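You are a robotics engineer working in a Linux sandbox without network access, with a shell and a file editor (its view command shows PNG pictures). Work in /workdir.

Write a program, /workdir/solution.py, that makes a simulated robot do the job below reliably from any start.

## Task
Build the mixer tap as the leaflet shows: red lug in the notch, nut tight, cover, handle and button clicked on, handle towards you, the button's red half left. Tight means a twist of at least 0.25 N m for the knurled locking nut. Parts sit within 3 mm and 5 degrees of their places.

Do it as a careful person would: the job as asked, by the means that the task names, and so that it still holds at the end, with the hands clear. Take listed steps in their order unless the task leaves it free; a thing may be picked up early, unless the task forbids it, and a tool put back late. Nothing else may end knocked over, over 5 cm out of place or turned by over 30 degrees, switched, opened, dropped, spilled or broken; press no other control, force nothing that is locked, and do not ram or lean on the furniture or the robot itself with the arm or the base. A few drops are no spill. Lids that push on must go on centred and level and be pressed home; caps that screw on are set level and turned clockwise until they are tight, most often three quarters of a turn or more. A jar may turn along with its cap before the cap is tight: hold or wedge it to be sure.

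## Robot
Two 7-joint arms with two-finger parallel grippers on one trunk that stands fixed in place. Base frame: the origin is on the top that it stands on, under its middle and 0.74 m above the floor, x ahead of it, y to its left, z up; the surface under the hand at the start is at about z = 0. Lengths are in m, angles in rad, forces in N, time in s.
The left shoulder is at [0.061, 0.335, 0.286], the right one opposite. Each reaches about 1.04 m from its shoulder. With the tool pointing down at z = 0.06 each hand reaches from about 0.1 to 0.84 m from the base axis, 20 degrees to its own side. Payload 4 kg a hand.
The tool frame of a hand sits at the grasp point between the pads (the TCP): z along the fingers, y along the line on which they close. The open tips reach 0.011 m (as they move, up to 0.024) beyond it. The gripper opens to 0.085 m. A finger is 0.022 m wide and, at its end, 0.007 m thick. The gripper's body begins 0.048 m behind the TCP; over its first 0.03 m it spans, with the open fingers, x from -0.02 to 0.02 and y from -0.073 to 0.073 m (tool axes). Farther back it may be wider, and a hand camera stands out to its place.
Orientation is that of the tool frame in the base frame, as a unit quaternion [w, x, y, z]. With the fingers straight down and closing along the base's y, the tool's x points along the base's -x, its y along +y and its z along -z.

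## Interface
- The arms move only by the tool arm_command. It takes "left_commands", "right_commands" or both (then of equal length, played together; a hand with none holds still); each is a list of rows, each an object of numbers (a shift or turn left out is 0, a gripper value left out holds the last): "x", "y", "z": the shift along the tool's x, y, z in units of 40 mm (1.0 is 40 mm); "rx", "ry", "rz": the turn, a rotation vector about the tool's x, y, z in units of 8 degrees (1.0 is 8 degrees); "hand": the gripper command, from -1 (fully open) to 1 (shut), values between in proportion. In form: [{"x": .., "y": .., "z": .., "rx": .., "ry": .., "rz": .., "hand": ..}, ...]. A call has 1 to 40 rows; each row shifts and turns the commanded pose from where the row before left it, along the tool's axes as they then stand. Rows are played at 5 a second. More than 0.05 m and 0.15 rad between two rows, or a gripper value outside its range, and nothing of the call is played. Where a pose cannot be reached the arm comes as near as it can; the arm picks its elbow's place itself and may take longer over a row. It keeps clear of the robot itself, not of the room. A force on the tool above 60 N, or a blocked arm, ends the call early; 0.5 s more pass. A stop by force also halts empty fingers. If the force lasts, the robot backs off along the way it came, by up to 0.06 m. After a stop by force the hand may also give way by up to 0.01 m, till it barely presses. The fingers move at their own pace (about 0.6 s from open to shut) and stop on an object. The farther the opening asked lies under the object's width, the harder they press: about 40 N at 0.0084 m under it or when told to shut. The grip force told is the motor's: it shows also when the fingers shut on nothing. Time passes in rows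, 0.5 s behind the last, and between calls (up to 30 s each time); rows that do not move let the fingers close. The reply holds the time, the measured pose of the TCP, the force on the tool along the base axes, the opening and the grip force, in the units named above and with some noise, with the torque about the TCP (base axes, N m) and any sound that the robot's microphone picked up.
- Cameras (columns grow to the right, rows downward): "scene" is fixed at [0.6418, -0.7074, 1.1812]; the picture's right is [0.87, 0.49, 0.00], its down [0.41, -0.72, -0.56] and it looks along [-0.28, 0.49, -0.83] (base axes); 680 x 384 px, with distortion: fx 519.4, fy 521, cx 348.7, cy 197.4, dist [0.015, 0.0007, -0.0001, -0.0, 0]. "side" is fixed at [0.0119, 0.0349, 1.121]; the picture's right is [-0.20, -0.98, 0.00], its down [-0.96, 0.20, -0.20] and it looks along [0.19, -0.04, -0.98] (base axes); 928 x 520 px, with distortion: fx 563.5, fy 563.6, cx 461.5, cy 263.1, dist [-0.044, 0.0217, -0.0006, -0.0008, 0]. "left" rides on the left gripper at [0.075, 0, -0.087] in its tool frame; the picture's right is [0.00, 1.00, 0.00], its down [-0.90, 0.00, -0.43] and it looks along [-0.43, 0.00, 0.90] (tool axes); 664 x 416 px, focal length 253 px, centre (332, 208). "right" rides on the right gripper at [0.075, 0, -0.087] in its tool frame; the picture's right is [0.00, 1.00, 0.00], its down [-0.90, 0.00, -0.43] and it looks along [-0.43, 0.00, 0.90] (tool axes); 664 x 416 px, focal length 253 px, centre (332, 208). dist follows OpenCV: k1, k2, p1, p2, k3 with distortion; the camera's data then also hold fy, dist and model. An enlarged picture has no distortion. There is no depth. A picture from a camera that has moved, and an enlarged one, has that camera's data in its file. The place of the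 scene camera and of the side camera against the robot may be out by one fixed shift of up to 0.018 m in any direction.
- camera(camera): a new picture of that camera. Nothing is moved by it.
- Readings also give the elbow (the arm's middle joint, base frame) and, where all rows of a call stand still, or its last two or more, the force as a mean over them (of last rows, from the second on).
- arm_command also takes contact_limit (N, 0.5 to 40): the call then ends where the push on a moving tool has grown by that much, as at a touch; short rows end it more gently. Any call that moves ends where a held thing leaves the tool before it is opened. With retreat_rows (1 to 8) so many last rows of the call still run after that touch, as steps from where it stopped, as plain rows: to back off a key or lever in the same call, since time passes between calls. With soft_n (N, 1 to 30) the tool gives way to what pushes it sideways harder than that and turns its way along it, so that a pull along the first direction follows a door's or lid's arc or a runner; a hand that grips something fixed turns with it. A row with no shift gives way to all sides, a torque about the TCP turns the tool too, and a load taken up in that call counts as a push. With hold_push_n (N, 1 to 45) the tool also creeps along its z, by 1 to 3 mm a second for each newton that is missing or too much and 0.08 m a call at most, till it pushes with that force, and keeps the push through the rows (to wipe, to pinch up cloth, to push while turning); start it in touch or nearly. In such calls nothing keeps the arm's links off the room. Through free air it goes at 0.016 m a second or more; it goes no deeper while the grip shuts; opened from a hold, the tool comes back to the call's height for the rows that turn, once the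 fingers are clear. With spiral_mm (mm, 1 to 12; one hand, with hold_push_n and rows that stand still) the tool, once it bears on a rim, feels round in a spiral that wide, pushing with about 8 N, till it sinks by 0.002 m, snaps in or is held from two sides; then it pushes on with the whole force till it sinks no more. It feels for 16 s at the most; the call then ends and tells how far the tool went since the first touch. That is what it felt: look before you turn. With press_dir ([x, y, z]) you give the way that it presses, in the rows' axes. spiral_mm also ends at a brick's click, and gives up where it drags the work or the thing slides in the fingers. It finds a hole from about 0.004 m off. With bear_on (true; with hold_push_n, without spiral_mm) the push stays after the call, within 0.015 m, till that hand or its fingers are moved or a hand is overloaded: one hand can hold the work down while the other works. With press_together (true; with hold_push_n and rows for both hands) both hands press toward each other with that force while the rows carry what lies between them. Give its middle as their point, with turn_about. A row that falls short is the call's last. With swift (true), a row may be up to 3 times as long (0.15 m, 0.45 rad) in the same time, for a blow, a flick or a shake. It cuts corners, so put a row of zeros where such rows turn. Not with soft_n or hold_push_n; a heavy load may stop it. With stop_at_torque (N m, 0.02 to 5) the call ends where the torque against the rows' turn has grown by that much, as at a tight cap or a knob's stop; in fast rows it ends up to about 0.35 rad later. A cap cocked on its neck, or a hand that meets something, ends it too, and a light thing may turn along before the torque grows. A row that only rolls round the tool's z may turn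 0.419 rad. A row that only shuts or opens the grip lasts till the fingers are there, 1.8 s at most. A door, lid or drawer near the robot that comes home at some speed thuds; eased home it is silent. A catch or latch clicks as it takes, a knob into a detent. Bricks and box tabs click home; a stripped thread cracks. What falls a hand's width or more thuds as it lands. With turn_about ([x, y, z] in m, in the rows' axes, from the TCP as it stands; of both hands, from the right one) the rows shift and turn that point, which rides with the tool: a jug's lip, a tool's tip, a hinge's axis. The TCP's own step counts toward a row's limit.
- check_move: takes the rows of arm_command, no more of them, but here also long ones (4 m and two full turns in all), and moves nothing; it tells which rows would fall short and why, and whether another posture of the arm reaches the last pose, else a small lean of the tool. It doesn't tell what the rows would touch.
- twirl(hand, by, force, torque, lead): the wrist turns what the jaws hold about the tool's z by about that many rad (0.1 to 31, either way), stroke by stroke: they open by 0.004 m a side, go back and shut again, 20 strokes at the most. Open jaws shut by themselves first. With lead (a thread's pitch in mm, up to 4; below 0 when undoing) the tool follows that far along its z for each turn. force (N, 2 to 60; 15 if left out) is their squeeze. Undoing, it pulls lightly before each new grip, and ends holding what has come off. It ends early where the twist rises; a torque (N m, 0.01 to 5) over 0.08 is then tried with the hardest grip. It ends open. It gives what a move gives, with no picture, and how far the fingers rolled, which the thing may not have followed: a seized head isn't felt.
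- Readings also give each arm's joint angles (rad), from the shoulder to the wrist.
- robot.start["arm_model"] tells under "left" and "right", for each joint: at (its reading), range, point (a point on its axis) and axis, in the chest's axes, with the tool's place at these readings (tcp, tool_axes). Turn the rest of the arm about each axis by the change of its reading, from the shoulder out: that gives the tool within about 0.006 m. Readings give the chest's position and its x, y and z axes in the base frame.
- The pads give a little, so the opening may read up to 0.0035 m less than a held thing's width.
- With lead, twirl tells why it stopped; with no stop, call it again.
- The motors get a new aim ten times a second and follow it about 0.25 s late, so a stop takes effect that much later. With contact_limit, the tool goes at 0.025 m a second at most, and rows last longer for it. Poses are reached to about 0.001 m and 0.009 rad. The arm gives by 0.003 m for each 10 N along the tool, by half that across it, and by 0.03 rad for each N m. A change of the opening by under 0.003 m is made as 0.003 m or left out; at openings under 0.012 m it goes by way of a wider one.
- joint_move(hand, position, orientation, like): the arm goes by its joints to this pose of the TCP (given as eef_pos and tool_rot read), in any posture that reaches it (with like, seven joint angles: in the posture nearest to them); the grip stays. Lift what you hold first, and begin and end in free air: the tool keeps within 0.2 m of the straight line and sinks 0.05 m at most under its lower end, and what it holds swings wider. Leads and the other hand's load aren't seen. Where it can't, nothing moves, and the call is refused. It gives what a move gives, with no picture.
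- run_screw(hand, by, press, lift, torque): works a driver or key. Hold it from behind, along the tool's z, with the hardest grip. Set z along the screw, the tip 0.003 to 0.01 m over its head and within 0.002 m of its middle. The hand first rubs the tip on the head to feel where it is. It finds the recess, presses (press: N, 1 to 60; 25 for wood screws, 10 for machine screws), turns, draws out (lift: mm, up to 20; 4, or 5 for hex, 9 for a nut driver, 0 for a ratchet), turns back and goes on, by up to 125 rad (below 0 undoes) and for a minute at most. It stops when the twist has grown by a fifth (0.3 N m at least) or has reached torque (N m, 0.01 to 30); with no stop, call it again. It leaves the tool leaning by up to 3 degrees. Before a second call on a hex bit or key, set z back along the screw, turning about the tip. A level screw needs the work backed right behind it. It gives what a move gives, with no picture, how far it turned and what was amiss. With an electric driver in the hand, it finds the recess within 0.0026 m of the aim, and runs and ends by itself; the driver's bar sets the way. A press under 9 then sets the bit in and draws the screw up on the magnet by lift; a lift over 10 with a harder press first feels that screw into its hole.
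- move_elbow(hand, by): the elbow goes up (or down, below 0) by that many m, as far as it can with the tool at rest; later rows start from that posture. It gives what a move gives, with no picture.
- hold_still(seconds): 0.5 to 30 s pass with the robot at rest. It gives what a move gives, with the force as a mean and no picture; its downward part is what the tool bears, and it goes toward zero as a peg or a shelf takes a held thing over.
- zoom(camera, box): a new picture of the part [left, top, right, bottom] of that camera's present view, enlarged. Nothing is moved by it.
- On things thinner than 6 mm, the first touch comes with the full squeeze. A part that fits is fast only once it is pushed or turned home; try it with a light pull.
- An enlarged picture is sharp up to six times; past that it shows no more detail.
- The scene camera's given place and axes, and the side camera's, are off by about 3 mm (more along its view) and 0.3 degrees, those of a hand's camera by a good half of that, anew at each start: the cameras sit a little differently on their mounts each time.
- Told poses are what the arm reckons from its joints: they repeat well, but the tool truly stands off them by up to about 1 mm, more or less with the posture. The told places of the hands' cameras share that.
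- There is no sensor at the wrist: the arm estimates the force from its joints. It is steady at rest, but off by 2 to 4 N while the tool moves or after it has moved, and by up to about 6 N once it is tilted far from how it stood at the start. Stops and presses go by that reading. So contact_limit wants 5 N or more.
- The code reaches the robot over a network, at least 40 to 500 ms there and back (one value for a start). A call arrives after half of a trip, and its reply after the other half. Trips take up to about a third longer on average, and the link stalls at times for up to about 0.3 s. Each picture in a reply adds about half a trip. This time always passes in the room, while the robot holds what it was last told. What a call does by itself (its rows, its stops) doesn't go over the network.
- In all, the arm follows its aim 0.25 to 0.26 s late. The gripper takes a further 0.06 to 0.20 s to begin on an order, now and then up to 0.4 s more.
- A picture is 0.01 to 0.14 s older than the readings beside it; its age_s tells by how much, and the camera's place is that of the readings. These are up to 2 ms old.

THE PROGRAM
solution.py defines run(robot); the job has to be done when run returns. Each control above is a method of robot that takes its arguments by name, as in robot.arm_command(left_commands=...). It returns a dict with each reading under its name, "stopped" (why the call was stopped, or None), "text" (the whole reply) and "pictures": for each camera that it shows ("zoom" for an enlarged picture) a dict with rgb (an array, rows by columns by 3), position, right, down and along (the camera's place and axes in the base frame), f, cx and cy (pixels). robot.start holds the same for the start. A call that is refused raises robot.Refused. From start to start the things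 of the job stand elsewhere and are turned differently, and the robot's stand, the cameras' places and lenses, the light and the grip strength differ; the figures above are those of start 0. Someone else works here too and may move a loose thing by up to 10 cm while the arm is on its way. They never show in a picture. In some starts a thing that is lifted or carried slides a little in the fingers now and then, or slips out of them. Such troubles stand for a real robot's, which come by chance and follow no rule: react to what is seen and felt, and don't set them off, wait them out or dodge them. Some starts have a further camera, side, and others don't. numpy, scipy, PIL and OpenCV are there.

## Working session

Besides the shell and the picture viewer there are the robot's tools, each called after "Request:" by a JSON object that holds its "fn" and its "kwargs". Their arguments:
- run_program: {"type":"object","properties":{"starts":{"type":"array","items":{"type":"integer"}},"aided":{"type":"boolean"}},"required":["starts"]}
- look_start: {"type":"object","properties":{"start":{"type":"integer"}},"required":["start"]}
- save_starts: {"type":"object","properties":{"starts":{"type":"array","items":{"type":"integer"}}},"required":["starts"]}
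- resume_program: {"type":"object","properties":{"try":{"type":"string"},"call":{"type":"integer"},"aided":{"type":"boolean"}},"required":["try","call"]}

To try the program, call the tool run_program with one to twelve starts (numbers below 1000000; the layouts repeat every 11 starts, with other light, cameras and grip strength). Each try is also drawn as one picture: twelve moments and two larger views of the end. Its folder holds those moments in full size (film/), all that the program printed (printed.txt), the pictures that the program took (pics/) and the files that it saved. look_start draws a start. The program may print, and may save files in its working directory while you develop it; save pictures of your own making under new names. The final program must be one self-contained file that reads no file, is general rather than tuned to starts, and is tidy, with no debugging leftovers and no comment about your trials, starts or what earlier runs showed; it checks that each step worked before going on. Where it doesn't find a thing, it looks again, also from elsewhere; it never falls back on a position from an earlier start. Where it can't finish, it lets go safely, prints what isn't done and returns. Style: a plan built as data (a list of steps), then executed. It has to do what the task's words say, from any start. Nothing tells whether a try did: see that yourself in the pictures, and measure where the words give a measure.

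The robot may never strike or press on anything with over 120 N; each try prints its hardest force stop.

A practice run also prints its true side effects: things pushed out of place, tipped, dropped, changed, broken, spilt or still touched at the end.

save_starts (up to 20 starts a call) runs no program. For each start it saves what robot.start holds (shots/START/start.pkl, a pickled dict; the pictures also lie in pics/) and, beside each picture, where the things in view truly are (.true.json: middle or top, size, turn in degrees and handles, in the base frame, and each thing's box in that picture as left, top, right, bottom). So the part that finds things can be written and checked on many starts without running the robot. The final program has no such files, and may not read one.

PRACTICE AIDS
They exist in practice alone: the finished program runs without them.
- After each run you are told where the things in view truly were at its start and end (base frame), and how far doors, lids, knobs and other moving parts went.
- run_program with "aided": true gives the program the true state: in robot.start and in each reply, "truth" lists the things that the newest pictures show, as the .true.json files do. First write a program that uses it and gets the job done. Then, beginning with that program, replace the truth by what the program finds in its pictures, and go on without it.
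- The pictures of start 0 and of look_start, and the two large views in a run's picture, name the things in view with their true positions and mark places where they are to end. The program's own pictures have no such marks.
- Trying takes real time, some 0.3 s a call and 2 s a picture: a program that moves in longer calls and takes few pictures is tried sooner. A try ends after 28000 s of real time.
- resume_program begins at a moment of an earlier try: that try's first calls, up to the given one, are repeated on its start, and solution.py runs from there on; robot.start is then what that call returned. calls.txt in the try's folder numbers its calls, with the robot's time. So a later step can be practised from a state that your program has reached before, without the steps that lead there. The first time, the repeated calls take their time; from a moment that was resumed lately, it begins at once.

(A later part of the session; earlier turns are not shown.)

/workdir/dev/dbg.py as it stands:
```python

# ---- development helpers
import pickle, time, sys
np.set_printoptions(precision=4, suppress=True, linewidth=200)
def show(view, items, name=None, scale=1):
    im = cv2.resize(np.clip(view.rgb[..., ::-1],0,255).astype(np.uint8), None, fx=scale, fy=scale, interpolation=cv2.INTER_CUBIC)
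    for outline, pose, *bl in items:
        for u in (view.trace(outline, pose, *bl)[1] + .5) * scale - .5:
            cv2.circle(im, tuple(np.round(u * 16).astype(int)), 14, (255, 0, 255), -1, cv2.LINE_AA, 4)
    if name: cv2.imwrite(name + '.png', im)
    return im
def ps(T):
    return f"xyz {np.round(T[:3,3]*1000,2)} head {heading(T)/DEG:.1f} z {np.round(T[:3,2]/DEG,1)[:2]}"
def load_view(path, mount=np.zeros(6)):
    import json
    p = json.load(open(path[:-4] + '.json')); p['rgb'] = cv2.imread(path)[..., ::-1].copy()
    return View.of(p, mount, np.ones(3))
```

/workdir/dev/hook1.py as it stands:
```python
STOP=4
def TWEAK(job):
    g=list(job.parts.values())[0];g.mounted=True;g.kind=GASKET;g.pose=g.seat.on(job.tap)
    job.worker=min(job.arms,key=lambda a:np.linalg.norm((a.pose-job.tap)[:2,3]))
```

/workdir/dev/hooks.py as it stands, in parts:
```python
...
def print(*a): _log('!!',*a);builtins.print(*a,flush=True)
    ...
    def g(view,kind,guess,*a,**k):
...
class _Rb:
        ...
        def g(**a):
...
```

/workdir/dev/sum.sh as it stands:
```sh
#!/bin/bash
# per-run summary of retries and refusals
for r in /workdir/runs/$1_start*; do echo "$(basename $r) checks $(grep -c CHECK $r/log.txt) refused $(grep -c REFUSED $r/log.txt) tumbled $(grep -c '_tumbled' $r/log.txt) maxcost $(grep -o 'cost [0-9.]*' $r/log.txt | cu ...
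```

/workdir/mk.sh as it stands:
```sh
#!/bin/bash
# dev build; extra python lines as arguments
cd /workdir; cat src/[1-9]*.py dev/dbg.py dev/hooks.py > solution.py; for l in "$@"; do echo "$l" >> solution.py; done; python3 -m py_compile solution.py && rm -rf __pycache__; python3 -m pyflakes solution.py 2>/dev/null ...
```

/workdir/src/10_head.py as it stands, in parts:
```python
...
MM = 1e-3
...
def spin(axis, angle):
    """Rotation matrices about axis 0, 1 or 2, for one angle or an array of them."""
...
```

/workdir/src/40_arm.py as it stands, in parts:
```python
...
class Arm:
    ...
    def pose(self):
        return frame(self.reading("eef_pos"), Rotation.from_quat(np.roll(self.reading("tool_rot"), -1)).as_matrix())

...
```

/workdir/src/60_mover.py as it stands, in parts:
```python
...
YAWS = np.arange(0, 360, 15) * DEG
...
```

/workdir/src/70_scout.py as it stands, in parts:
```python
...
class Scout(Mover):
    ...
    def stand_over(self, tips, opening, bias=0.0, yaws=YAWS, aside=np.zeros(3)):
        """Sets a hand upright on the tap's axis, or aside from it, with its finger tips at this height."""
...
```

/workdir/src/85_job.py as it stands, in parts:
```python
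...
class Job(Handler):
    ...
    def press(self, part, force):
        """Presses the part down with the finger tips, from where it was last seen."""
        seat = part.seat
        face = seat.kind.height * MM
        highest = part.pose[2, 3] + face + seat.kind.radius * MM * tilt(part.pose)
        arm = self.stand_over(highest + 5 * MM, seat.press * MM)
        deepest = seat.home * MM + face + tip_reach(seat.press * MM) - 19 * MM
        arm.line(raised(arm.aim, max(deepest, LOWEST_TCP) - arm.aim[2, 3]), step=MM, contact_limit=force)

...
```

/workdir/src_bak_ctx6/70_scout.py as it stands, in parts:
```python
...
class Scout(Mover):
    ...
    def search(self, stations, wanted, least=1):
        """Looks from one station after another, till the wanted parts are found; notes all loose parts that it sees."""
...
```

View /workdir/my/m.png

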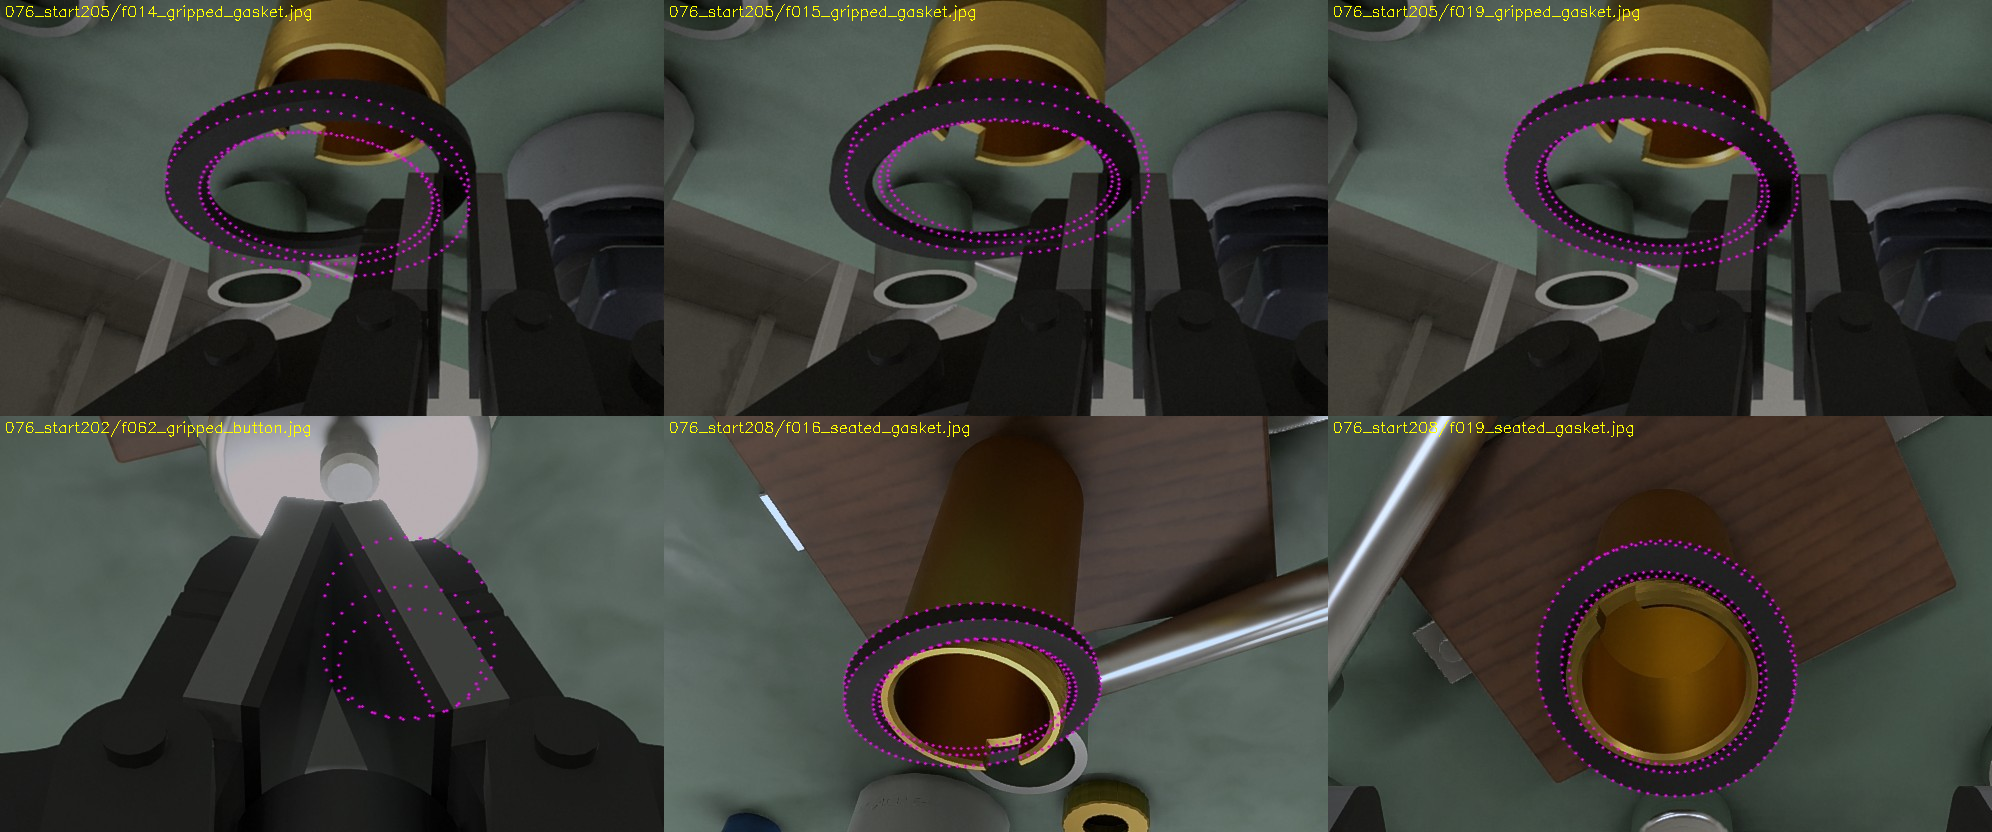

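```bash
cd /workdir && awk '/^=== 3/,/^=== 4/' runs/076_start208/log.txt | cut -c1-150 | sed -n '/f016/,$p' | grep -E "take|contact|seated|#11[4-7]"; cat > dev/p1.py <<'E'
import glob,re,numpy as np
for f in sorted(glob.glob('runs/0[67]*_start*/log.txt')):
    L=open(f).read().split('\n')
    for i,l in enumerate(L):
        if "{'contact_limit': 15}" in l:
            s=[x for x in L[:i] if '_seated_' in x];t=[x for x in L[:i] if x.startswith('  take')]
            n=[x for x in L[i:] if '_seated_' in x]
            if not s or not n: continue
            m=re.search(r'seated_(\w+).*z \[([^]]*)\] \| d \[([^]]*)\]',s[-1]);z=[float(x) for x in m[2].split()];d=float(m[3].split()[2])
            d2=float(re.search(r'\| d \[([^]]*)\]',n[0])[1].split()[2])
            yaw=float(re.search(r'yaw (-?\d+)',t[-1])[1]);off=(yaw+90-np.degrees(np.arctan2(z[1],z[0]))+90)%180-90
            if np.hypot(*z)>5: print(f[5:-8],m[1],f'tilt {np.hypot(*z):.0f} off {abs(off):.0f} high {d:.0f} -> {d2:.0f}','TOUCH' in l)
E
python3 dev/p1.py
```

```text
    f016_seated_gasket q 0.89 xyz [255.14 198.64 110.26] head 178.9 z [-13.1  -9.4] | d [-0.3  0.3 80.2] 16.4deg
  take right cost 0.66 yaw -150 lean 0 swivel -0.00
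   #114 t189 r arm_c1 [-0.06] p[255.1 201.2 290.3] F[ 1.3 -1.2 -1.5] w45.1 
   #115 t191 r arm_c4  p[254.9 201.  169.6] F[ 1.5 -1.2 -0.6] w45.1 
   #116 t192 r arm_c1  p[255.8 200.8 149.4] F[ 2.4 -0.2 -0.8] w45.1 
   #117 t196 r arm_c40 {'contact_limit': 15} p[255.5 201.4 139.5] F[ 2.5 -0.7  0.8] w45.1 stopped in row 14 (right hand): TOUCH
    f017_seated_gasket q 0.87 xyz [255.48 201.27 109.8 ] head 179.3 z [-13.   -7.8] | d [ 0.2  0.5 80. ] 15.4deg
  take right cost 0.16 yaw 150 lean 0 swivel -0.00
    f018_seated_gasket q 0.82 xyz [255.53 200.91 109.6 ] head 178.2 z [-13.5  -7.8] | d [ 0.3  0.1 79.8] 15.8deg
    f019_seated_gasket q 0.82 xyz [255.6  200.89 109.58] head 178.3 z [-13.5  -7.8] | d [ 0.4  0.1 79.8] 15.8deg
  take right cost 0.13 yaw 150 lean 0 swivel -0.00
   #138 t231 r arm_c40 {'contact_limit': 15} p[255.5 200.8  91. ] F[ 0.6 -0.5 -0.8] w45.1 
    f020_seated_gasket q 0.90 xyz [256.02 200.03  29.14] head -179.8 z [ 0.2 -0. ] | d [ 0.8 -0.8 -0.7] 0.2deg
060_start10 gasket tilt 17 off 16 high 80 -> -0 False
060_start2 gasket tilt 17 off 63 high 78 -> 32 False
061_start19 gasket tilt 22 off 16 high 80 -> 21 False
063_start78 gasket tilt 13 off 23 high 42 -> -0 False
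064_start89 gasket tilt 8 off 54 high 76 -> 70 True
064_start90 gasket tilt 13 off 82 high 43 -> 9 False
064_start91 gasket tilt 15 off 85 high 80 -> 29 False
065_start10 gasket tilt 20 off 2 high 81 -> -0 False
066_start101 gasket tilt 15 off 31 high 42 -> 9 False
066_start96 gasket tilt 16 off 60 high 79 -> -0 False
066_start99 gasket tilt 23 off 43 high 80 -> 80 True
066_start99 gasket tilt 28 off 1 high 77 -> 69 True
066_start99 gasket tilt 19 off 15 high 80 -> -0 False
067_start99 gasket tilt 12 off 69 high 79 -> -0 False
070_start99 gasket tilt 23 off 13 high 80 -> 80 True
070_start99 gasket tilt 16 off 89 high 80 -> -0 False
072_start104 gasket tilt 13 off 54 high 43 -> -0 False
072_start110 gasket tilt 16 off 87 high 80 -> -1 False
074_start122 gasket tilt 13 off 78 high 42 -> -0 False
076_start208 gasket tilt 16 off 84 high 80 -> 80 True
076_start208 gasket tilt 16 off 30 high 80 -> -1 False
```

```bash
cd /workdir && python3 - <<'E'
def sub(p,a,b):
    s=open(p).read();assert s.count(a)==1,(p,a,s.count(a));open(p,'w').write(s.replace(a,b))
p='src/85_job.py'
sub(p,'''        """Presses the part down with the finger tips, from where it was last seen."""''','''        """Presses the part down with the finger tips, one of them on its high side if it hangs aslant."""''')
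sub(p,'''        arm = self.stand_over(highest + 5 * MM, seat.press * MM)
''','''        across_slope = np.abs(spin(2, YAWS)[:, :, 0] @ part.pose[:3, 2])
        arm = self.stand_over(highest + 5 * MM, seat.press * MM, 6 * across_slope)
''')
E
awk '/^=== 3/,/^=== 4/' runs/076_start208/log.txt | cut -c1-150 | grep -B5 "f016" ; ./mk.sh "$(cat dev/hook1.py)" "RESUME=('runs/076_start208',3)"
```

```text
   #104 t174 l arm_c7 {'contact_limit': 6} p[245.8 174.9 144.3] F[-0.7  0.2  2.2] w5.9 
  lower to 118.0 -> 117.3
   #105 t175 l arm_c1 [0.61] p[245.8 174.8 144.2] F[-0.8 -0.1  0.6] w16.8 
   #106 t176 l arm_c1  p[246.2 173.8 166.9] F[-0.2 -0.8  0. ] w16.8 
   #107 t178 l arm_c1 [-1.0] p[246.  173.9 166.6] F[-0.2 -0.8  0.1] w85.1 
    f016_seated_gasket q 0.89 xyz [255.14 198.64 110.26] head 178.9 z [-13.1  -9.4] | d [-0.3  0.3 80.2] 16.4deg
```

Request:
{"fn": "resume_program", "kwargs": {"try": "076_start208", "call": 105}}

```text
start 208: the program ran to its end; ended at 208 s after 15 calls; force stops 0; side effects: none; picture: runs/077_start208/film.png
truly, at the start (base frame, m): base gasket middle [0.255, 0.562, 0.016], turned -59.0 degrees; plinth ring middle [0.407, 0.288, 0.007], turned 74.0 degrees; slide ring middle [0.3, 0.489, 0.016], turned -59.0 degrees; swivel spout middle [0.195, 0.16, 0.036], turned 25.0 degrees; slide ring middle [0.345, 0.416, 0.016], turned -59.0 degrees; valve cartridge middle [0.074, 0.448, 0.036], turned -72.0 degrees; knurled locking nut middle [0.051, 0.224, 0.008], turned 114.0 degrees; dome cover middle [0.289, 0.01, 0.012], turned 171.0 degrees; tap handle middle [0.391, 0.168, 0.017], turned 129.0 degrees; hot and cold button middle [0.419, 0.073, 0.006], turned -150.0 degrees; ring rest middle [0.3, 0.489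, 0.007], turned -59.0 degrees; prop block middle [0.225, -0.123, 0.017], turned -90.0 degrees; mixer tap leaflet middle [0.566, 0.233, 0.133], turned -91.0 degrees
truly, at the end (base frame, m): base gasket middle [0.255, 0.2, 0.032], turned 141.0 degrees; plinth ring middle [0.407, 0.288, 0.007], turned 74.0 degrees; slide ring middle [0.299, 0.489, 0.016], turned -59.0 degrees; swivel spout middle [0.195, 0.16, 0.036], turned 25.0 degrees; slide ring middle [0.343, 0.416, 0.016], turned -59.0 degrees; valve cartridge middle [0.074, 0.448, 0.036], turned -72.0 degrees; knurled locking nut middle [0.051, 0.224, 0.008], turned 114.0 degrees; dome cover middle [0.289, 0.01, 0.012], turned 171.0 degrees; tap handle middle [0.391, 0.168, 0.017], turned 129.0 degrees; hot and cold button middle [0.419, 0.073, 0.006], turned -150.0 degrees; mixer tap leaflet middle [0.566, 0.233, 0.133], turned -91.0 degrees; ring rest middle [0.299, 0.489, 0.007], turned -59.0 degrees; prop block middle [0.225, -0.123, 0.017], turned -90.0 degrees
The tap is built.
```

```bash
cd /workdir && grep -E "take|contact|seated" runs/077_start208/log.txt | cut -c1-150; ./mk.sh; python3 dev/lint.py
```

```text
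    f001_seated_gasket q 0.89 xyz [255.37 198.87 110.06] head 178.8 z [-13.1  -9.4] | d [-0.   0.5 80. ] 16.4deg
  take right cost 0.87 yaw 120 lean 0 swivel -0.00
   #12 t204 r arm_c40 {'contact_limit': 15} p[255.1 201.1  88.9] F[ 3.  -0.8  1.3] w45.1 
    f002_seated_gasket q 0.83 xyz [254.77 200.85  29.24] head 179.8 z [ 0.1 -0.2] | d [-0.5  0.1 -0.6] 0.4deg
unused def run
2125 lines
```

Request:
{"fn": "run_program", "kwargs": {"starts": [209,210,211,212,213,214,215,216,217]}}

```text
start 209: the program ran to its end; ended at 863 s after 440 calls; force stops 0; side effects: none; picture: runs/078_start209/film.png
truly, at the start (base frame, m): base gasket middle [0.3, 0.277, 0.016], turned -103.0 degrees; plinth ring middle [0.454, 0.182, 0.007], turned -124.0 degrees; slide ring middle [0.281, 0.193, 0.016], turned -103.0 degrees; swivel spout middle [0.135, -0.094, 0.025], turned 175.0 degrees; slide ring middle [0.262, 0.109, 0.016], turned -103.0 degrees; valve cartridge middle [0.385, -0.094, 0.036], turned 128.0 degrees; knurled locking nut middle [0.179, 0.221, 0.008], turned -7.0 degrees; dome cover middle [0.334, -0.371, 0.012], turned 140.0 degrees; tap handle middle [0.205, -0.274, 0.017], turned 72.0 degrees; hot and cold button middle [0.342, -0.294, 0.006], turned -140.0 degrees; mixer tap leaflet middle [0.596, -0.152, 0.133], turned -97.0 degrees; tap carton middle [0.63, 0.37, 0.035], turned -86.0 degrees; ring rest middle [0.281, 0.193, 0.007], turned -103.0 degrees
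truly, at the end (base frame, m): base gasket middle [0.255, -0.1, 0.032], turned 160.0 degrees; plinth ring middle [0.255, -0.1, 0.041], turned -152.0 degrees; slide ring middle [0.255, -0.1, 0.105], turned -107.0 degrees; swivel spout middle [0.177, -0.1, 0.086], turned -90.0 degrees; slide ring middle [0.255, -0.1, 0.049], turned -93.0 degrees; valve cartridge middle [0.254, -0.099, 0.116], turned -90.0 degrees; knurled locking nut middle [0.255, -0.1, 0.115], turned -3.0 degrees; dome cover middle [0.255, -0.1, 0.12], turned -148.0 degrees; tap handle middle [0.221, -0.099, 0.153], turned -90.0 degrees; hot and cold button middle [0.255, -0.099, 0.164], turned -88.0 degrees; mixer tap leaflet middle [0.596, -0.152, 0.133], turned -97.0 degrees; ring rest middle [0.284, 0.191, 0.007], turned -104.0 degrees; prop block middle [0.225, -0.423, 0.017], turned -90.0 degrees
gasket on the body: the part slipped out of the fingers
The tap is built.

start 210: the program ran to its end; ended at 854 s after 405 calls; force stops 0; side effects: none; picture: runs/078_start210/film.png
truly, at the start (base frame, m): base gasket middle [0.168, 0.331, 0.016], turned -85.0 degrees; plinth ring middle [0.076, 0.201, 0.007], turned -134.0 degrees; slide ring middle [0.175, 0.245, 0.016], turned -85.0 degrees; swivel spout middle [0.372, -0.063, 0.025], turned -178.0 degrees; slide ring middle [0.183, 0.16, 0.016], turned -85.0 degrees; valve cartridge middle [0.252, 0.268, 0.036], turned -156.0 degrees; knurled locking nut middle [0.305, 0.115, 0.008], turned -144.0 degrees; dome cover middle [0.295, -0.397, 0.012], turned -138.0 degrees; tap handle middle [0.18, -0.289, 0.017], turned 110.0 degrees; hot and cold button middle [0.416, -0.338, 0.006], turned -84.0 degrees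; mixer tap leaflet middle [0.543, -0.056, 0.133], turned -98.0 degrees; tap carton middle [0.58, 0.42, 0.035], turned -86.0 degrees
truly, at the end (base frame, m): base gasket middle [0.205, -0.049, 0.032], turned -33.0 degrees; plinth ring middle [0.205, -0.05, 0.041], turned 137.0 degrees; slide ring middle [0.205, -0.05, 0.105], turned -134.0 degrees; swivel spout middle [0.127, -0.05, 0.086], turned -90.0 degrees; slide ring middle [0.206, -0.05, 0.05], turned -121.0 degrees; valve cartridge middle [0.203, -0.05, 0.116], turned -91.0 degrees; knurled locking nut middle [0.205, -0.05, 0.115], turned 165.0 degrees; dome cover middle [0.205, -0.05, 0.12], turned -60.0 degrees; tap handle middle [0.17, -0.05, 0.153], turned -90.0 degrees; hot and cold button middle [0.205, -0.05, 0.164], turned -90.0 degrees; mixer tap leaflet middle [0.543, -0.056, 0.133], turned -98.0 degrees; ring rest middle [0.178, 0.247, 0.007], turned -83.0 degrees; prop block middle [0.175, -0.373, 0.017], turned -90.0 degrees
The tap is built.

start 211: the program ran to its end; ended at 715 s after 386 calls; force stops 0; side effects: none; picture: runs/078_start211/film.png
truly, at the start (base frame, m): base gasket middle [0.237, 0.341, 0.016], turned -94.0 degrees; plinth ring middle [0.321, 0.293, 0.007], turned -143.0 degrees; slide ring middle [0.231, 0.255, 0.016], turned -94.0 degrees; swivel spout middle [0.105, -0.189, 0.025], turned -102.0 degrees; slide ring middle [0.224, 0.17, 0.016], turned -94.0 degrees; valve cartridge middle [0.136, -0.012, 0.036], turned -70.0 degrees; knurled locking nut middle [0.013, 0.151, 0.008], turned -5.0 degrees; dome cover middle [0.329, -0.289, 0.012], turned 167.0 degrees; tap handle middle [0.337, -0.177, 0.017], turned 97.0 degrees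; hot and cold button middle [0.4, -0.307, 0.006], turned 163.0 degrees; mixer tap leaflet middle [0.518, 0.094, 0.133], turned -85.0 degrees; tap carton middle [0.63, 0.47, 0.035], turned -86.0 degrees; ring rest middle [0.231, 0.255, 0.007], turned -94.0 degrees
truly, at the end (base frame, m): base gasket middle [0.255, 0.0, 0.032], turned -63.0 degrees; plinth ring middle [0.255, 0.001, 0.041], turned -111.0 degrees; slide ring middle [0.255, 0.0, 0.049], turned -75.0 degrees; swivel spout middle [0.177, 0.0, 0.086], turned -90.0 degrees; slide ring middle [0.255, 0.0, 0.105], turned -134.0 degrees; valve cartridge middle [0.253, 0.0, 0.116], turned -90.0 degrees; knurled locking nut middle [0.255, 0.0, 0.115], turned -81.0 degrees; dome cover middle [0.255, 0.0, 0.12], turned -148.0 degrees; tap handle middle [0.22, 0.001, 0.153], turned -90.0 degrees; hot and cold button middle [0.255, 0.0, 0.164], turned -90.0 degrees; mixer tap leaflet middle [0.518, 0.094, 0.133], turned -85.0 degrees; ring rest middle [0.233, 0.256, 0.007], turned -93.0 degrees; prop block middle [0.225, -0.323, 0.017], turned -90.0 degrees
The tap is built.

start 212: the program ran to its end; ended at 662 s after 374 calls; force stops 0; side effects: none; picture: runs/078_start212/film.png
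truly, at the start (base frame, m): base gasket middle [0.138, 0.23, 0.016], turned -74.0 degrees; plinth ring middle [0.397, 0.176, 0.007], turned -11.0 degrees; slide ring middle [0.163, 0.148, 0.016], turned -74.0 degrees; swivel spout middle [0.17, -0.101, 0.036], turned 37.0 degrees; slide ring middle [0.187, 0.065, 0.016], turned -74.0 degrees; valve cartridge middle [0.366, -0.124, 0.036], turned 90.0 degrees; knurled locking nut middle [0.433, 0.277, 0.008], turned 148.0 degrees; dome cover middle [0.416, -0.37, 0.012], turned -163.0 degrees; tap handle middle [0.293, -0.286, 0.017], turned -90.0 degrees; hot and cold button middle [0.393, -0.281, 0.006], turned 3.0 degrees; tap carton middle [0.63, 0.37, 0.035], turned -86.0 degrees; mixer tap leaflet middle [0.572, -0.181, 0.133], turned -91.0 degrees; ring rest middle [0.163, 0.148, 0.007], turned -74.0 degrees
truly, at the end (base frame, m): base gasket middle [0.254, -0.1, 0.032], turned -51.0 degrees; plinth ring middle [0.255, -0.099, 0.041], turned -68.0 degrees; slide ring middle [0.255, -0.099, 0.049], turned -116.0 degrees; swivel spout middle [0.177, -0.1, 0.087], turned -90.0 degrees; slide ring middle [0.255, -0.1, 0.104], turned -102.0 degrees; valve cartridge middle [0.253, -0.1, 0.116], turned -90.0 degrees; knurled locking nut middle [0.255, -0.1, 0.115], turned 24.0 degrees; dome cover middle [0.255, -0.1, 0.12], turned -117.0 degrees; tap handle middle [0.22, -0.1, 0.153], turned -90.0 degrees; hot and cold button middle [0.255, -0.1, 0.164], turned -90.0 degrees; mixer tap leaflet middle [0.572, -0.181, 0.133], turned -91.0 degrees; ring rest middle [0.163, 0.147, 0.007], turned -74.0 degrees; prop block middle [0.225, -0.423, 0.017], turned -90.0 degrees
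The tap is built.

start 213: the program ran to its end; ended at 730 s after 372 calls; force stops 0; side effects: none; picture: runs/078_start213/film.png
truly, at the start (base frame, m): base gasket middle [0.201, 0.278, 0.016], turned -93.0 degrees; plinth ring middle [-0.029, 0.094, 0.007], turned -91.0 degrees; slide ring middle [0.195, 0.192, 0.016], turned -93.0 degrees; swivel spout middle [0.263, -0.058, 0.037], turned -156.0 degrees; slide ring middle [0.19, 0.106, 0.016], turned -93.0 degrees; valve cartridge middle [0.248, 0.391, 0.036], turned 154.0 degrees; knurled locking nut middle [0.403, 0.224, 0.008], turned 101.0 degrees; dome cover middle [0.354, -0.421, 0.012], turned 2.0 degrees; tap handle middle [0.21, -0.241, 0.017], turned 87.0 degrees; hot and cold button middle [0.285, -0.325, 0.006], turned -10.0 degrees; mixer tap leaflet middle [0.51, -0.047, 0.133], turned -86.0 degrees; tap carton middle [0.58, 0.42, 0.035], turned -86.0 degrees; ring rest middle [0.195, 0.192, 0.007], turned -93.0 degrees
truly, at the end (base frame, m): base gasket middle [0.205, -0.05, 0.032], turned -25.0 degrees; plinth ring middle [0.205, -0.051, 0.041], turned -121.0 degrees; slide ring middle [0.205, -0.05, 0.105], turned 102.0 degrees; swivel spout middle [0.127, -0.049, 0.086], turned -91.0 degrees; slide ring middle [0.205, -0.05, 0.049], turned -121.0 degrees; valve cartridge middle [0.204, -0.049, 0.116], turned -90.0 degrees; knurled locking nut middle [0.205, -0.05, 0.115], turned 54.0 degrees; dome cover middle [0.205, -0.05, 0.12], turned 92.0 degrees; tap handle middle [0.171, -0.049, 0.153], turned -90.0 degrees; hot and cold button middle [0.206, -0.049, 0.164], turned -90.0 degrees; mixer tap leaflet middle [0.51, -0.047, 0.133], turned -86.0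 degrees; prop block middle [0.175, -0.373, 0.017], turned -90.0 degrees; ring rest middle [0.195, 0.191, 0.007], turned -93.0 degrees
The tap is built.

start 214: the program ran to its end; ended at 1320 s after 634 calls; force stops 0; side effects: none; picture: runs/078_start214/film.png
truly, at the start (base frame, m): base gasket middle [0.225, 0.331, 0.016], turned -90.0 degrees; plinth ring middle [0.122, 0.163, 0.007], turned -150.0 degrees; slide ring middle [0.225, 0.245, 0.016], turned -90.0 degrees; swivel spout middle [0.088, -0.219, 0.025], turned -104.0 degrees; slide ring middle [0.225, 0.159, 0.016], turned -90.0 degrees; valve cartridge middle [0.473, 0.393, 0.036], turned 137.0 degrees; knurled locking nut middle [0.322, 0.16, 0.008], turned -77.0 degrees; dome cover middle [0.316, -0.38, 0.012], turned -51.0 degrees; tap handle middle [0.37, -0.1, 0.017], turned -78.0 degrees; hot and cold button middle [0.351, -0.183, 0.006], turned -51.0 degrees; mixer tap leaflet middle [0.564, 0.075, 0.133], turned -86.0 degrees; tap carton middle [0.63, 0.47, 0.035], turned -86.0 degrees; ring rest middle [0.225, 0.245, 0.007], turned -90.0 degrees
truly, at the end (base frame, m): base gasket middle [0.255, -0.001, 0.032], turned -55.0 degrees; plinth ring middle [0.255, 0.0, 0.041], turned 165.0 degrees; slide ring middle [0.255, -0.001, 0.049], turned -76.0 degrees; swivel spout middle [0.177, 0.001, 0.087], turned -90.0 degrees; slide ring middle [0.254, 0.001, 0.105], turned -170.0 degrees; valve cartridge middle [0.253, 0.0, 0.116], turned -91.0 degrees; knurled locking nut middle [0.255, 0.0, 0.115], turned -127.0 degrees; dome cover middle [0.255, 0.0, 0.12], turned -36.0 degrees; tap handle middle [0.22, 0.0, 0.153], turned -90.0 degrees; hot and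 cold button middle [0.254, 0.0, 0.164], turned -90.0 degrees; mixer tap leaflet middle [0.564, 0.075, 0.133], turned -86.0 degrees; ring rest middle [0.226, 0.245, 0.007], turned -90.0 degrees; prop block middle [0.225, -0.323, 0.017], turned -90.0 degrees
cartridge in, its red lug in the notch: the fingers met something on their way to the cartridge
The tap is built.

start 215: the program ran to its end; ended at 690 s after 400 calls; force stops 0; side effects: none; picture: runs/078_start215/film.png
truly, at the start (base frame, m): base gasket middle [0.169, 0.175, 0.016], turned -112.0 degrees; plinth ring middle [0.399, -0.036, 0.007], turned 57.0 degrees; slide ring middle [0.137, 0.095, 0.016], turned -112.0 degrees; swivel spout middle [0.177, -0.188, 0.036], turned 171.0 degrees; slide ring middle [0.105, 0.015, 0.016], turned -112.0 degrees; valve cartridge middle [0.025, 0.22, 0.036], turned 59.0 degrees; knurled locking nut middle [0.364, 0.297, 0.008], turned -145.0 degrees; dome cover middle [0.434, -0.34, 0.012], turned 90.0 degrees; tap handle middle [0.317, -0.245, 0.017], turned 87.0 degrees; hot and cold button middle [0.366, -0.141, 0.006], turned 46.0 degrees; mixer tap leaflet middle [0.588, 0.048, 0.133], turned -87.0 degrees; ring rest middle [0.137, 0.095, 0.007], turned -112.0 degrees; tap carton middle [0.63, 0.42, 0.035], turned -86.0 degrees
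truly, at the end (base frame, m): base gasket middle [0.255, -0.05, 0.032], turned 132.0 degrees; plinth ring middle [0.254, -0.05, 0.041], turned 49.0 degrees; slide ring middle [0.255, -0.05, 0.049], turned -163.0 degrees; swivel spout middle [0.177, -0.049, 0.086], turned -91.0 degrees; slide ring middle [0.254, -0.05, 0.105], turned -87.0 degrees; valve cartridge middle [0.253, -0.049, 0.116], turned -90.0 degrees; knurled locking nut middle [0.255, -0.05, 0.115], turned -179.0 degrees; dome cover middle [0.255, -0.05, 0.12], turned -179.0 degrees; tap handle middle [0.221, -0.05, 0.153], turned -89.0 degrees; hot and cold button middle [0.255, -0.049, 0.164], turned -90.0 degrees; ring rest middle [0.138, 0.095, 0.007], turned -112.0 degrees; mixer tap leaflet middle [0.588, 0.048, 0.133], turned -87.0 degrees; prop block middle [0.225, -0.373, 0.017], turned -90.0 degrees
The tap is built.

start 216: the program ran to its end; ended at 795 s after 407 calls; force stops 0; side effects: none; picture: runs/078_start216/film.png
truly, at the start (base frame, m): base gasket middle [0.404, 0.308, 0.016], turned -118.0 degrees; plinth ring middle [0.132, 0.243, 0.007], turned 76.0 degrees; slide ring middle [0.364, 0.232, 0.016], turned -118.0 degrees; swivel spout middle [-0.072, 0.119, 0.025], turned -33.0 degrees; slide ring middle [0.324, 0.156, 0.016], turned -118.0 degrees; valve cartridge middle [0.446, 0.14, 0.036], turned 169.0 degrees; knurled locking nut middle [0.329, 0.354, 0.008], turned -90.0 degrees; dome cover middle [0.071, -0.191, 0.012], turned -142.0 degrees; tap handle middle [0.238, -0.029, 0.017], turned 165.0 degrees; hot and cold button middle [0.098, -0.09, 0.006], turned 118.0 degrees; mixer tap leaflet middle [0.424, -0.089, 0.133],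 turned -136.0 degrees; ring rest middle [0.364, 0.232, 0.007], turned -118.0 degrees
truly, at the end (base frame, m): base gasket middle [0.18, 0.102, 0.032], turned 138.0 degrees; plinth ring middle [0.18, 0.102, 0.041], turned 45.0 degrees; slide ring middle [0.18, 0.102, 0.049], turned -77.0 degrees; swivel spout middle [0.125, 0.158, 0.086], turned -135.0 degrees; slide ring middle [0.18, 0.103, 0.105], turned -121.0 degrees; valve cartridge middle [0.18, 0.103, 0.116], turned -135.0 degrees; knurled locking nut middle [0.18, 0.102, 0.115], turned 167.0 degrees; dome cover middle [0.18, 0.102, 0.12], turned -21.0 degrees; tap handle middle [0.156, 0.126, 0.153], turned -134.0 degrees; hot and cold button middle [0.181, 0.102, 0.164], turned -135.0 degrees; ring rest middle [0.364, 0.232, 0.007], turned -118.0 degrees; mixer tap leaflet middle [0.424, -0.089, 0.133], turned -136.0 degrees; hose carton middle [0.12, -0.502, 0.025], turned -140.0 degrees; prop block middle [-0.069, -0.105, 0.017], turned -135.0 degrees
nut tight: the part slipped out of the fingers
The tap is built.

start 217: the program ran to its end; ended at 744 s after 372 calls; force stops 0; side effects: none; picture: runs/078_start217/film.png
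truly, at the start (base frame, m): base gasket middle [0.214, 0.234, 0.016], turned -91.0 degrees; plinth ring middle [0.412, 0.079, 0.007], turned 0.0 degrees; slide ring middle [0.213, 0.148, 0.016], turned -91.0 degrees; swivel spout middle [0.083, -0.157, 0.025], turned -178.0 degrees; slide ring middle [0.212, 0.062, 0.016], turned -91.0 degrees; valve cartridge middle [0.294, 0.062, 0.036], turned 72.0 degrees; knurled locking nut middle [0.147, -0.017, 0.008], turned 103.0 degrees; dome cover middle [0.278, -0.321, 0.012], turned -118.0 degrees; tap handle middle [0.345, -0.195, 0.017], turned -155.0 degrees; hot and cold button middle [0.417, -0.357, 0.006], turned -107.0 degrees; tap carton middle [0.63, 0.37, 0.035], turned -86.0 degrees; mixer tap leaflet middle [0.588, -0.047, 0.133], turned -82.0 degrees; ring rest middle [0.213, 0.148, 0.007], turned -91.0 degrees
truly, at the end (base frame, m): base gasket middle [0.255, -0.1, 0.032], turned -46.0 degrees; plinth ring middle [0.256, -0.1, 0.041], turned -59.0 degrees; slide ring middle [0.255, -0.099, 0.105], turned -120.0 degrees; swivel spout middle [0.177, -0.101, 0.086], turned -90.0 degrees; slide ring middle [0.255, -0.1, 0.049], turned -120.0 degrees; valve cartridge middle [0.254, -0.099, 0.116], turned -90.0 degrees; knurled locking nut middle [0.255, -0.1, 0.115], turned 52.0 degrees; dome cover middle [0.255, -0.1, 0.12], turned -149.0 degrees; tap handle middle [0.221, -0.099, 0.153], turned -90.0 degrees; hot and cold button middle [0.256, -0.099, 0.164], turned -90.0 degrees; ring rest middle [0.214, 0.147, 0.007], turned -90.0 degrees; mixer tap leaflet middle [0.588, -0.047, 0.133], turned -82.0 degrees; prop block middle [0.225, -0.423, 0.017], turned -90.0 degrees
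The tap is built.
```

```bash
cd /workdir && dev/sum.sh 078; awk '/^=== 9/,/^=== 10/' runs/078_start214/log.txt | cut -c1-175 | sed -n 1,24p; echo ...; awk '/^=== 9/,/^=== 10/' runs/078_start214/log.txt | cut -c1-150 | tail -n +25 | grep -E "tumbled|!!|set down|TOUCH|examine|CHECK|REFUSED" | head -40
```

```text
078_start209 checks 0 refused 0 tumbled 2 maxcost 2.24 maxF 4
078_start210 checks 0 refused 0 tumbled 0 maxcost 2.28 maxF 4
078_start211 checks 0 refused 0 tumbled 0 maxcost 2.21 maxF 5
078_start212 checks 0 refused 0 tumbled 0 maxcost 2.13 maxF 4
078_start213 checks 0 refused 0 tumbled 0 maxcost 2.33 maxF 4
078_start214 checks 0 refused 0 tumbled 8 maxcost 2.22 maxF 6
078_start215 checks 0 refused 0 tumbled 0 maxcost 2.19 maxF 4
078_start216 checks 0 refused 0 tumbled 1 maxcost 2.13 maxF 5
078_start217 checks 0 refused 0 tumbled 0 maxcost 2.41 maxF 4
=== 9 cartridge in, its red lug in the notch (call 188, t 291, real 334)
   #190 t295 l joint0  p[469.4 387.8 289.7] F[-1.4  2.7  0.2] w68.4 
  take left cost 0.32 yaw 135 lean 0 swivel 0.00
   #192 t296 l arm_c1 [0.41] p[469.  388.3 289.8] F[-1.2  0.   0.5] w25.3 
   #193 t298 l arm_c4  p[469.4 388.3 150.8] F[-4.  -1.5  3.2] w25.3 
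    f037_lying_cartridge q 0.53 xyz [471.88 390.91   0.16] head 46.7 z [-0. -0.] | d [2.6 2.5 0.2] 1.2deg
   #195 t299 l arm_c3  p[472.  391.  100.3] F[-2.7 -2.3  1.1] w25.3 
    f038_still_cartridge q 0.87 d [-0.  0.  0.]
   #197 t301 l arm_c5 {'contact_limit': 6} p[471.9 390.6  96.2] F[-2.6  1.6  0.8] w25.3 stopped in row 3 (left hand): TOUCH
   #198 t302 l arm_c2  p[472.  390.5 136.4] F[-2.2  0.7  1.7] w25.3 
!! cartridge in, its red lug in the notch: the fingers met something on their way to the cartridge
   #199 t304 l arm_c7  p[472.2 391.4 290.6] F[-1.4 -0.7  1.5] w25.3 
   #201 t310 l joint0  p[471.6 390.9 360.1] F[-3.1 -1.   1.3] w25.3 
  take left cost 0.40 yaw 40 lean 0 swivel 0.00
   #203 t312 l arm_c1 [-1.0] p[471.6 390.9 359.9] F[-2.4 -1.5  1.3] w85.1 
  odd spots [[469.0, 389.0], [228.0, 191.0]]
   #212 t330 l joint0  p[422.1 390.8 290.2] F[-3.   0.1  0.9] w85.1 
  take left cost -1.13 yaw 155 lean 0 swivel 0.00
   #214 t332 l arm_c6  p[421.8 391.3  99.6] F[-2.  -0.6  2.5] w85.1 
   #216 t336 l arm_c13  p[422.  391.3  99.5] F[-1.6  0.4  0. ] w85.1 
   #218 t339 l arm_c13  p[421.7 391.2  99.6] F[-0.7 -0.5  0.8] w85.1 
    f039_tumbled_cartridge q 0.53 spot [472. 391.  -0.] xyz [472. 391.   0.] tilt 1 47s
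  supported True
    f040_lying_cartridge q 0.27 xyz [472.18 390.83   0.1 ] head 45.6 z [-0.  0.] | d [-0.2  0.2  0.1] 74.6deg
...
  examine 0.53 
    f043_tumbled_cartridge q 0.53 spot [469. 389.   0.] xyz [472. 390.   0.] tilt 1 36s
  examine 0.53 
    f047_tumbled_cartridge q 0.00 spot [228. 191.   0.] xyz [219. 199.  67.] tilt 135 44s
  examine 0.00 askew
    f048_tumbled_cartridge q 0.24 spot [461. 260.   0.] xyz [484. 272.  78.] tilt 160 32s
  examine 0.00 askew
    f049_tumbled_cartridge q 0.23 spot [458. 230.   0.] xyz [478. 250.  69.] tilt 159 34s
  examine 0.00 askew
    f050_tumbled_cartridge q 0.33 spot [449. 221.   0.] xyz [455. 202.  71.] tilt 163 23s
  examine 0.00 askew
    f051_tumbled_cartridge q 0.20 spot [454. 186.   0.] xyz [478. 209.  72.] tilt 171 22s
  examine 0.00 askew
    f052_tumbled_cartridge q 0.58 spot [461. 357.   0.] xyz [473. 391.   0.] tilt 1 18s
  examine 0.58 
```

```bash
cd /workdir && cat > dev/t1.py <<'E'
import glob,re,numpy as np,collections
def P(l,k='p'): return np.array([float(x) for x in re.search(r' %s\[([^]]*)\]'%k,l).group(1).split()])
C=collections.Counter();out=[]
for f in sorted(glob.glob('runs/0[4-7]*_start*/log.txt')):
    L=open(f).read().split('\n')
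    for i,l in enumerate(L):
        if "contact_limit': 6}" in l and i>0 and '_still_' in L[i-1]:
            name=re.search(r'_still_(\w+)',L[i-1])[1];C[name,'TOUCH' in l]+=1
            if any('met something' in x for x in L[i:i+4]): out.append((f[5:-8],name,P(l).round(),P(L[i-2],'F'),P(l,'F')))
        if l.startswith('  lower to') and 'TOUCH' in L[i-1]:
            a,b=map(float,re.findall(r'[\d.]+',l)[:2]);g=[x for x in L[:i] if '_gripped_' in x]
            name=re.search(r'_gripped_(\w+)',g[-1])[1] if g else '?'
            meets=dict(gasket=118,plinth=118,slide=118,spout=118,cartridge=118,nut=140,dome=135,handle=152,button=165).get(name,0)
            if b>meets+1.5: out.append((f[5:-8],name,'early',a,b))
print(sorted(C.items()))
for o in out: print(*o)
E
python3 dev/t1.py
```

```text
[(('button', False), 129), (('cartridge', False), 153), (('cartridge', True), 1), (('dome', False), 130), (('gasket', False), 43), (('gasket', True), 172), (('handle', False), 135), (('nut', False), 139), (('plinth', False), 147), (('slide', False), 246), (('spout', False), 146)]
040_start45 gasket early 115.0 120.4
041_start41 gasket [244. 270.  30.] [ 0.3 -0.9 -1.9] [ 1.  -0.9 -1.4]
041_start41 gasket [244. 271.  30.] [ 0.3  0.  -1.3] [ 0.3 -0.3 -0.9]
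041_start41 gasket [244. 271.  30.] [ 0.   0.1 -0.5] [-0.9 -0.8  0.4]
041_start41 gasket [234. 281.  38.] [ 1.7 -2.3  9.9] [ 1.5 -1.  -0.3]
054_start4 gasket early 115.0 122.8
054_start5 spout early 109.0 119.7
055_start10 gasket early 115.0 120.4
055_start12 gasket early 115.0 121.1
057_start58 gasket early 115.0 120.0
059_start66 gasket early 115.0 120.5
074_start122 gasket early 118.0 120.9
078_start214 cartridge [472. 391.  96.] [-2.7 -2.3  1.1] [-2.6  1.6  0.8]
```

```bash
cd /workdir && cat dev/fumble.py; ./mk.sh "$(cat dev/fumble.py)"
```

```text
import random
random.seed(START*7+1);_play=Arm.play;_LEFT={}
CHANCE=0.5
def _fplay(self,rows,**o):
    job=_JOB[0];load=job.load
    if not(self.loaded and load and 'x' in rows[0]) or o: return _play(self,rows,**o)
    key=load.part.seat
    if key not in _LEFT: _LEFT[key]=random.randint(1,34) if random.random()<CHANCE else 10**9
    _LEFT[key]-=len(rows)
    if _LEFT[key]>0: return _play(self,rows,**o)
    k=max(0,len(rows)-1+_LEFT[key]);_LEFT[key]=10**9;rows=[dict(r) for r in rows[:k+3]]
    rows[k]['hand']=float(1-2*(load.grip.width+8)*MM/FULL_OPENING);self.loaded=False
    _play(self,rows);self.aim=self.pose;_play(self,[{'hand':float(np.clip(1-2*(load.grip.width*MM-SQUEEZE)/FULL_OPENING,-1,1))}]);self.loaded=True
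    print('FUMBLE',load.part.name,np.round((load.pose-job.tap)[:3,3]*1000),'w',self.opening)
    if self.opening<max(load.grip.width*MM-SQUEEZE,0)+1.5*MM: raise Dropped('fumbled')
    raise Setback('fumbled, still held')
Arm.play=_fplay
```

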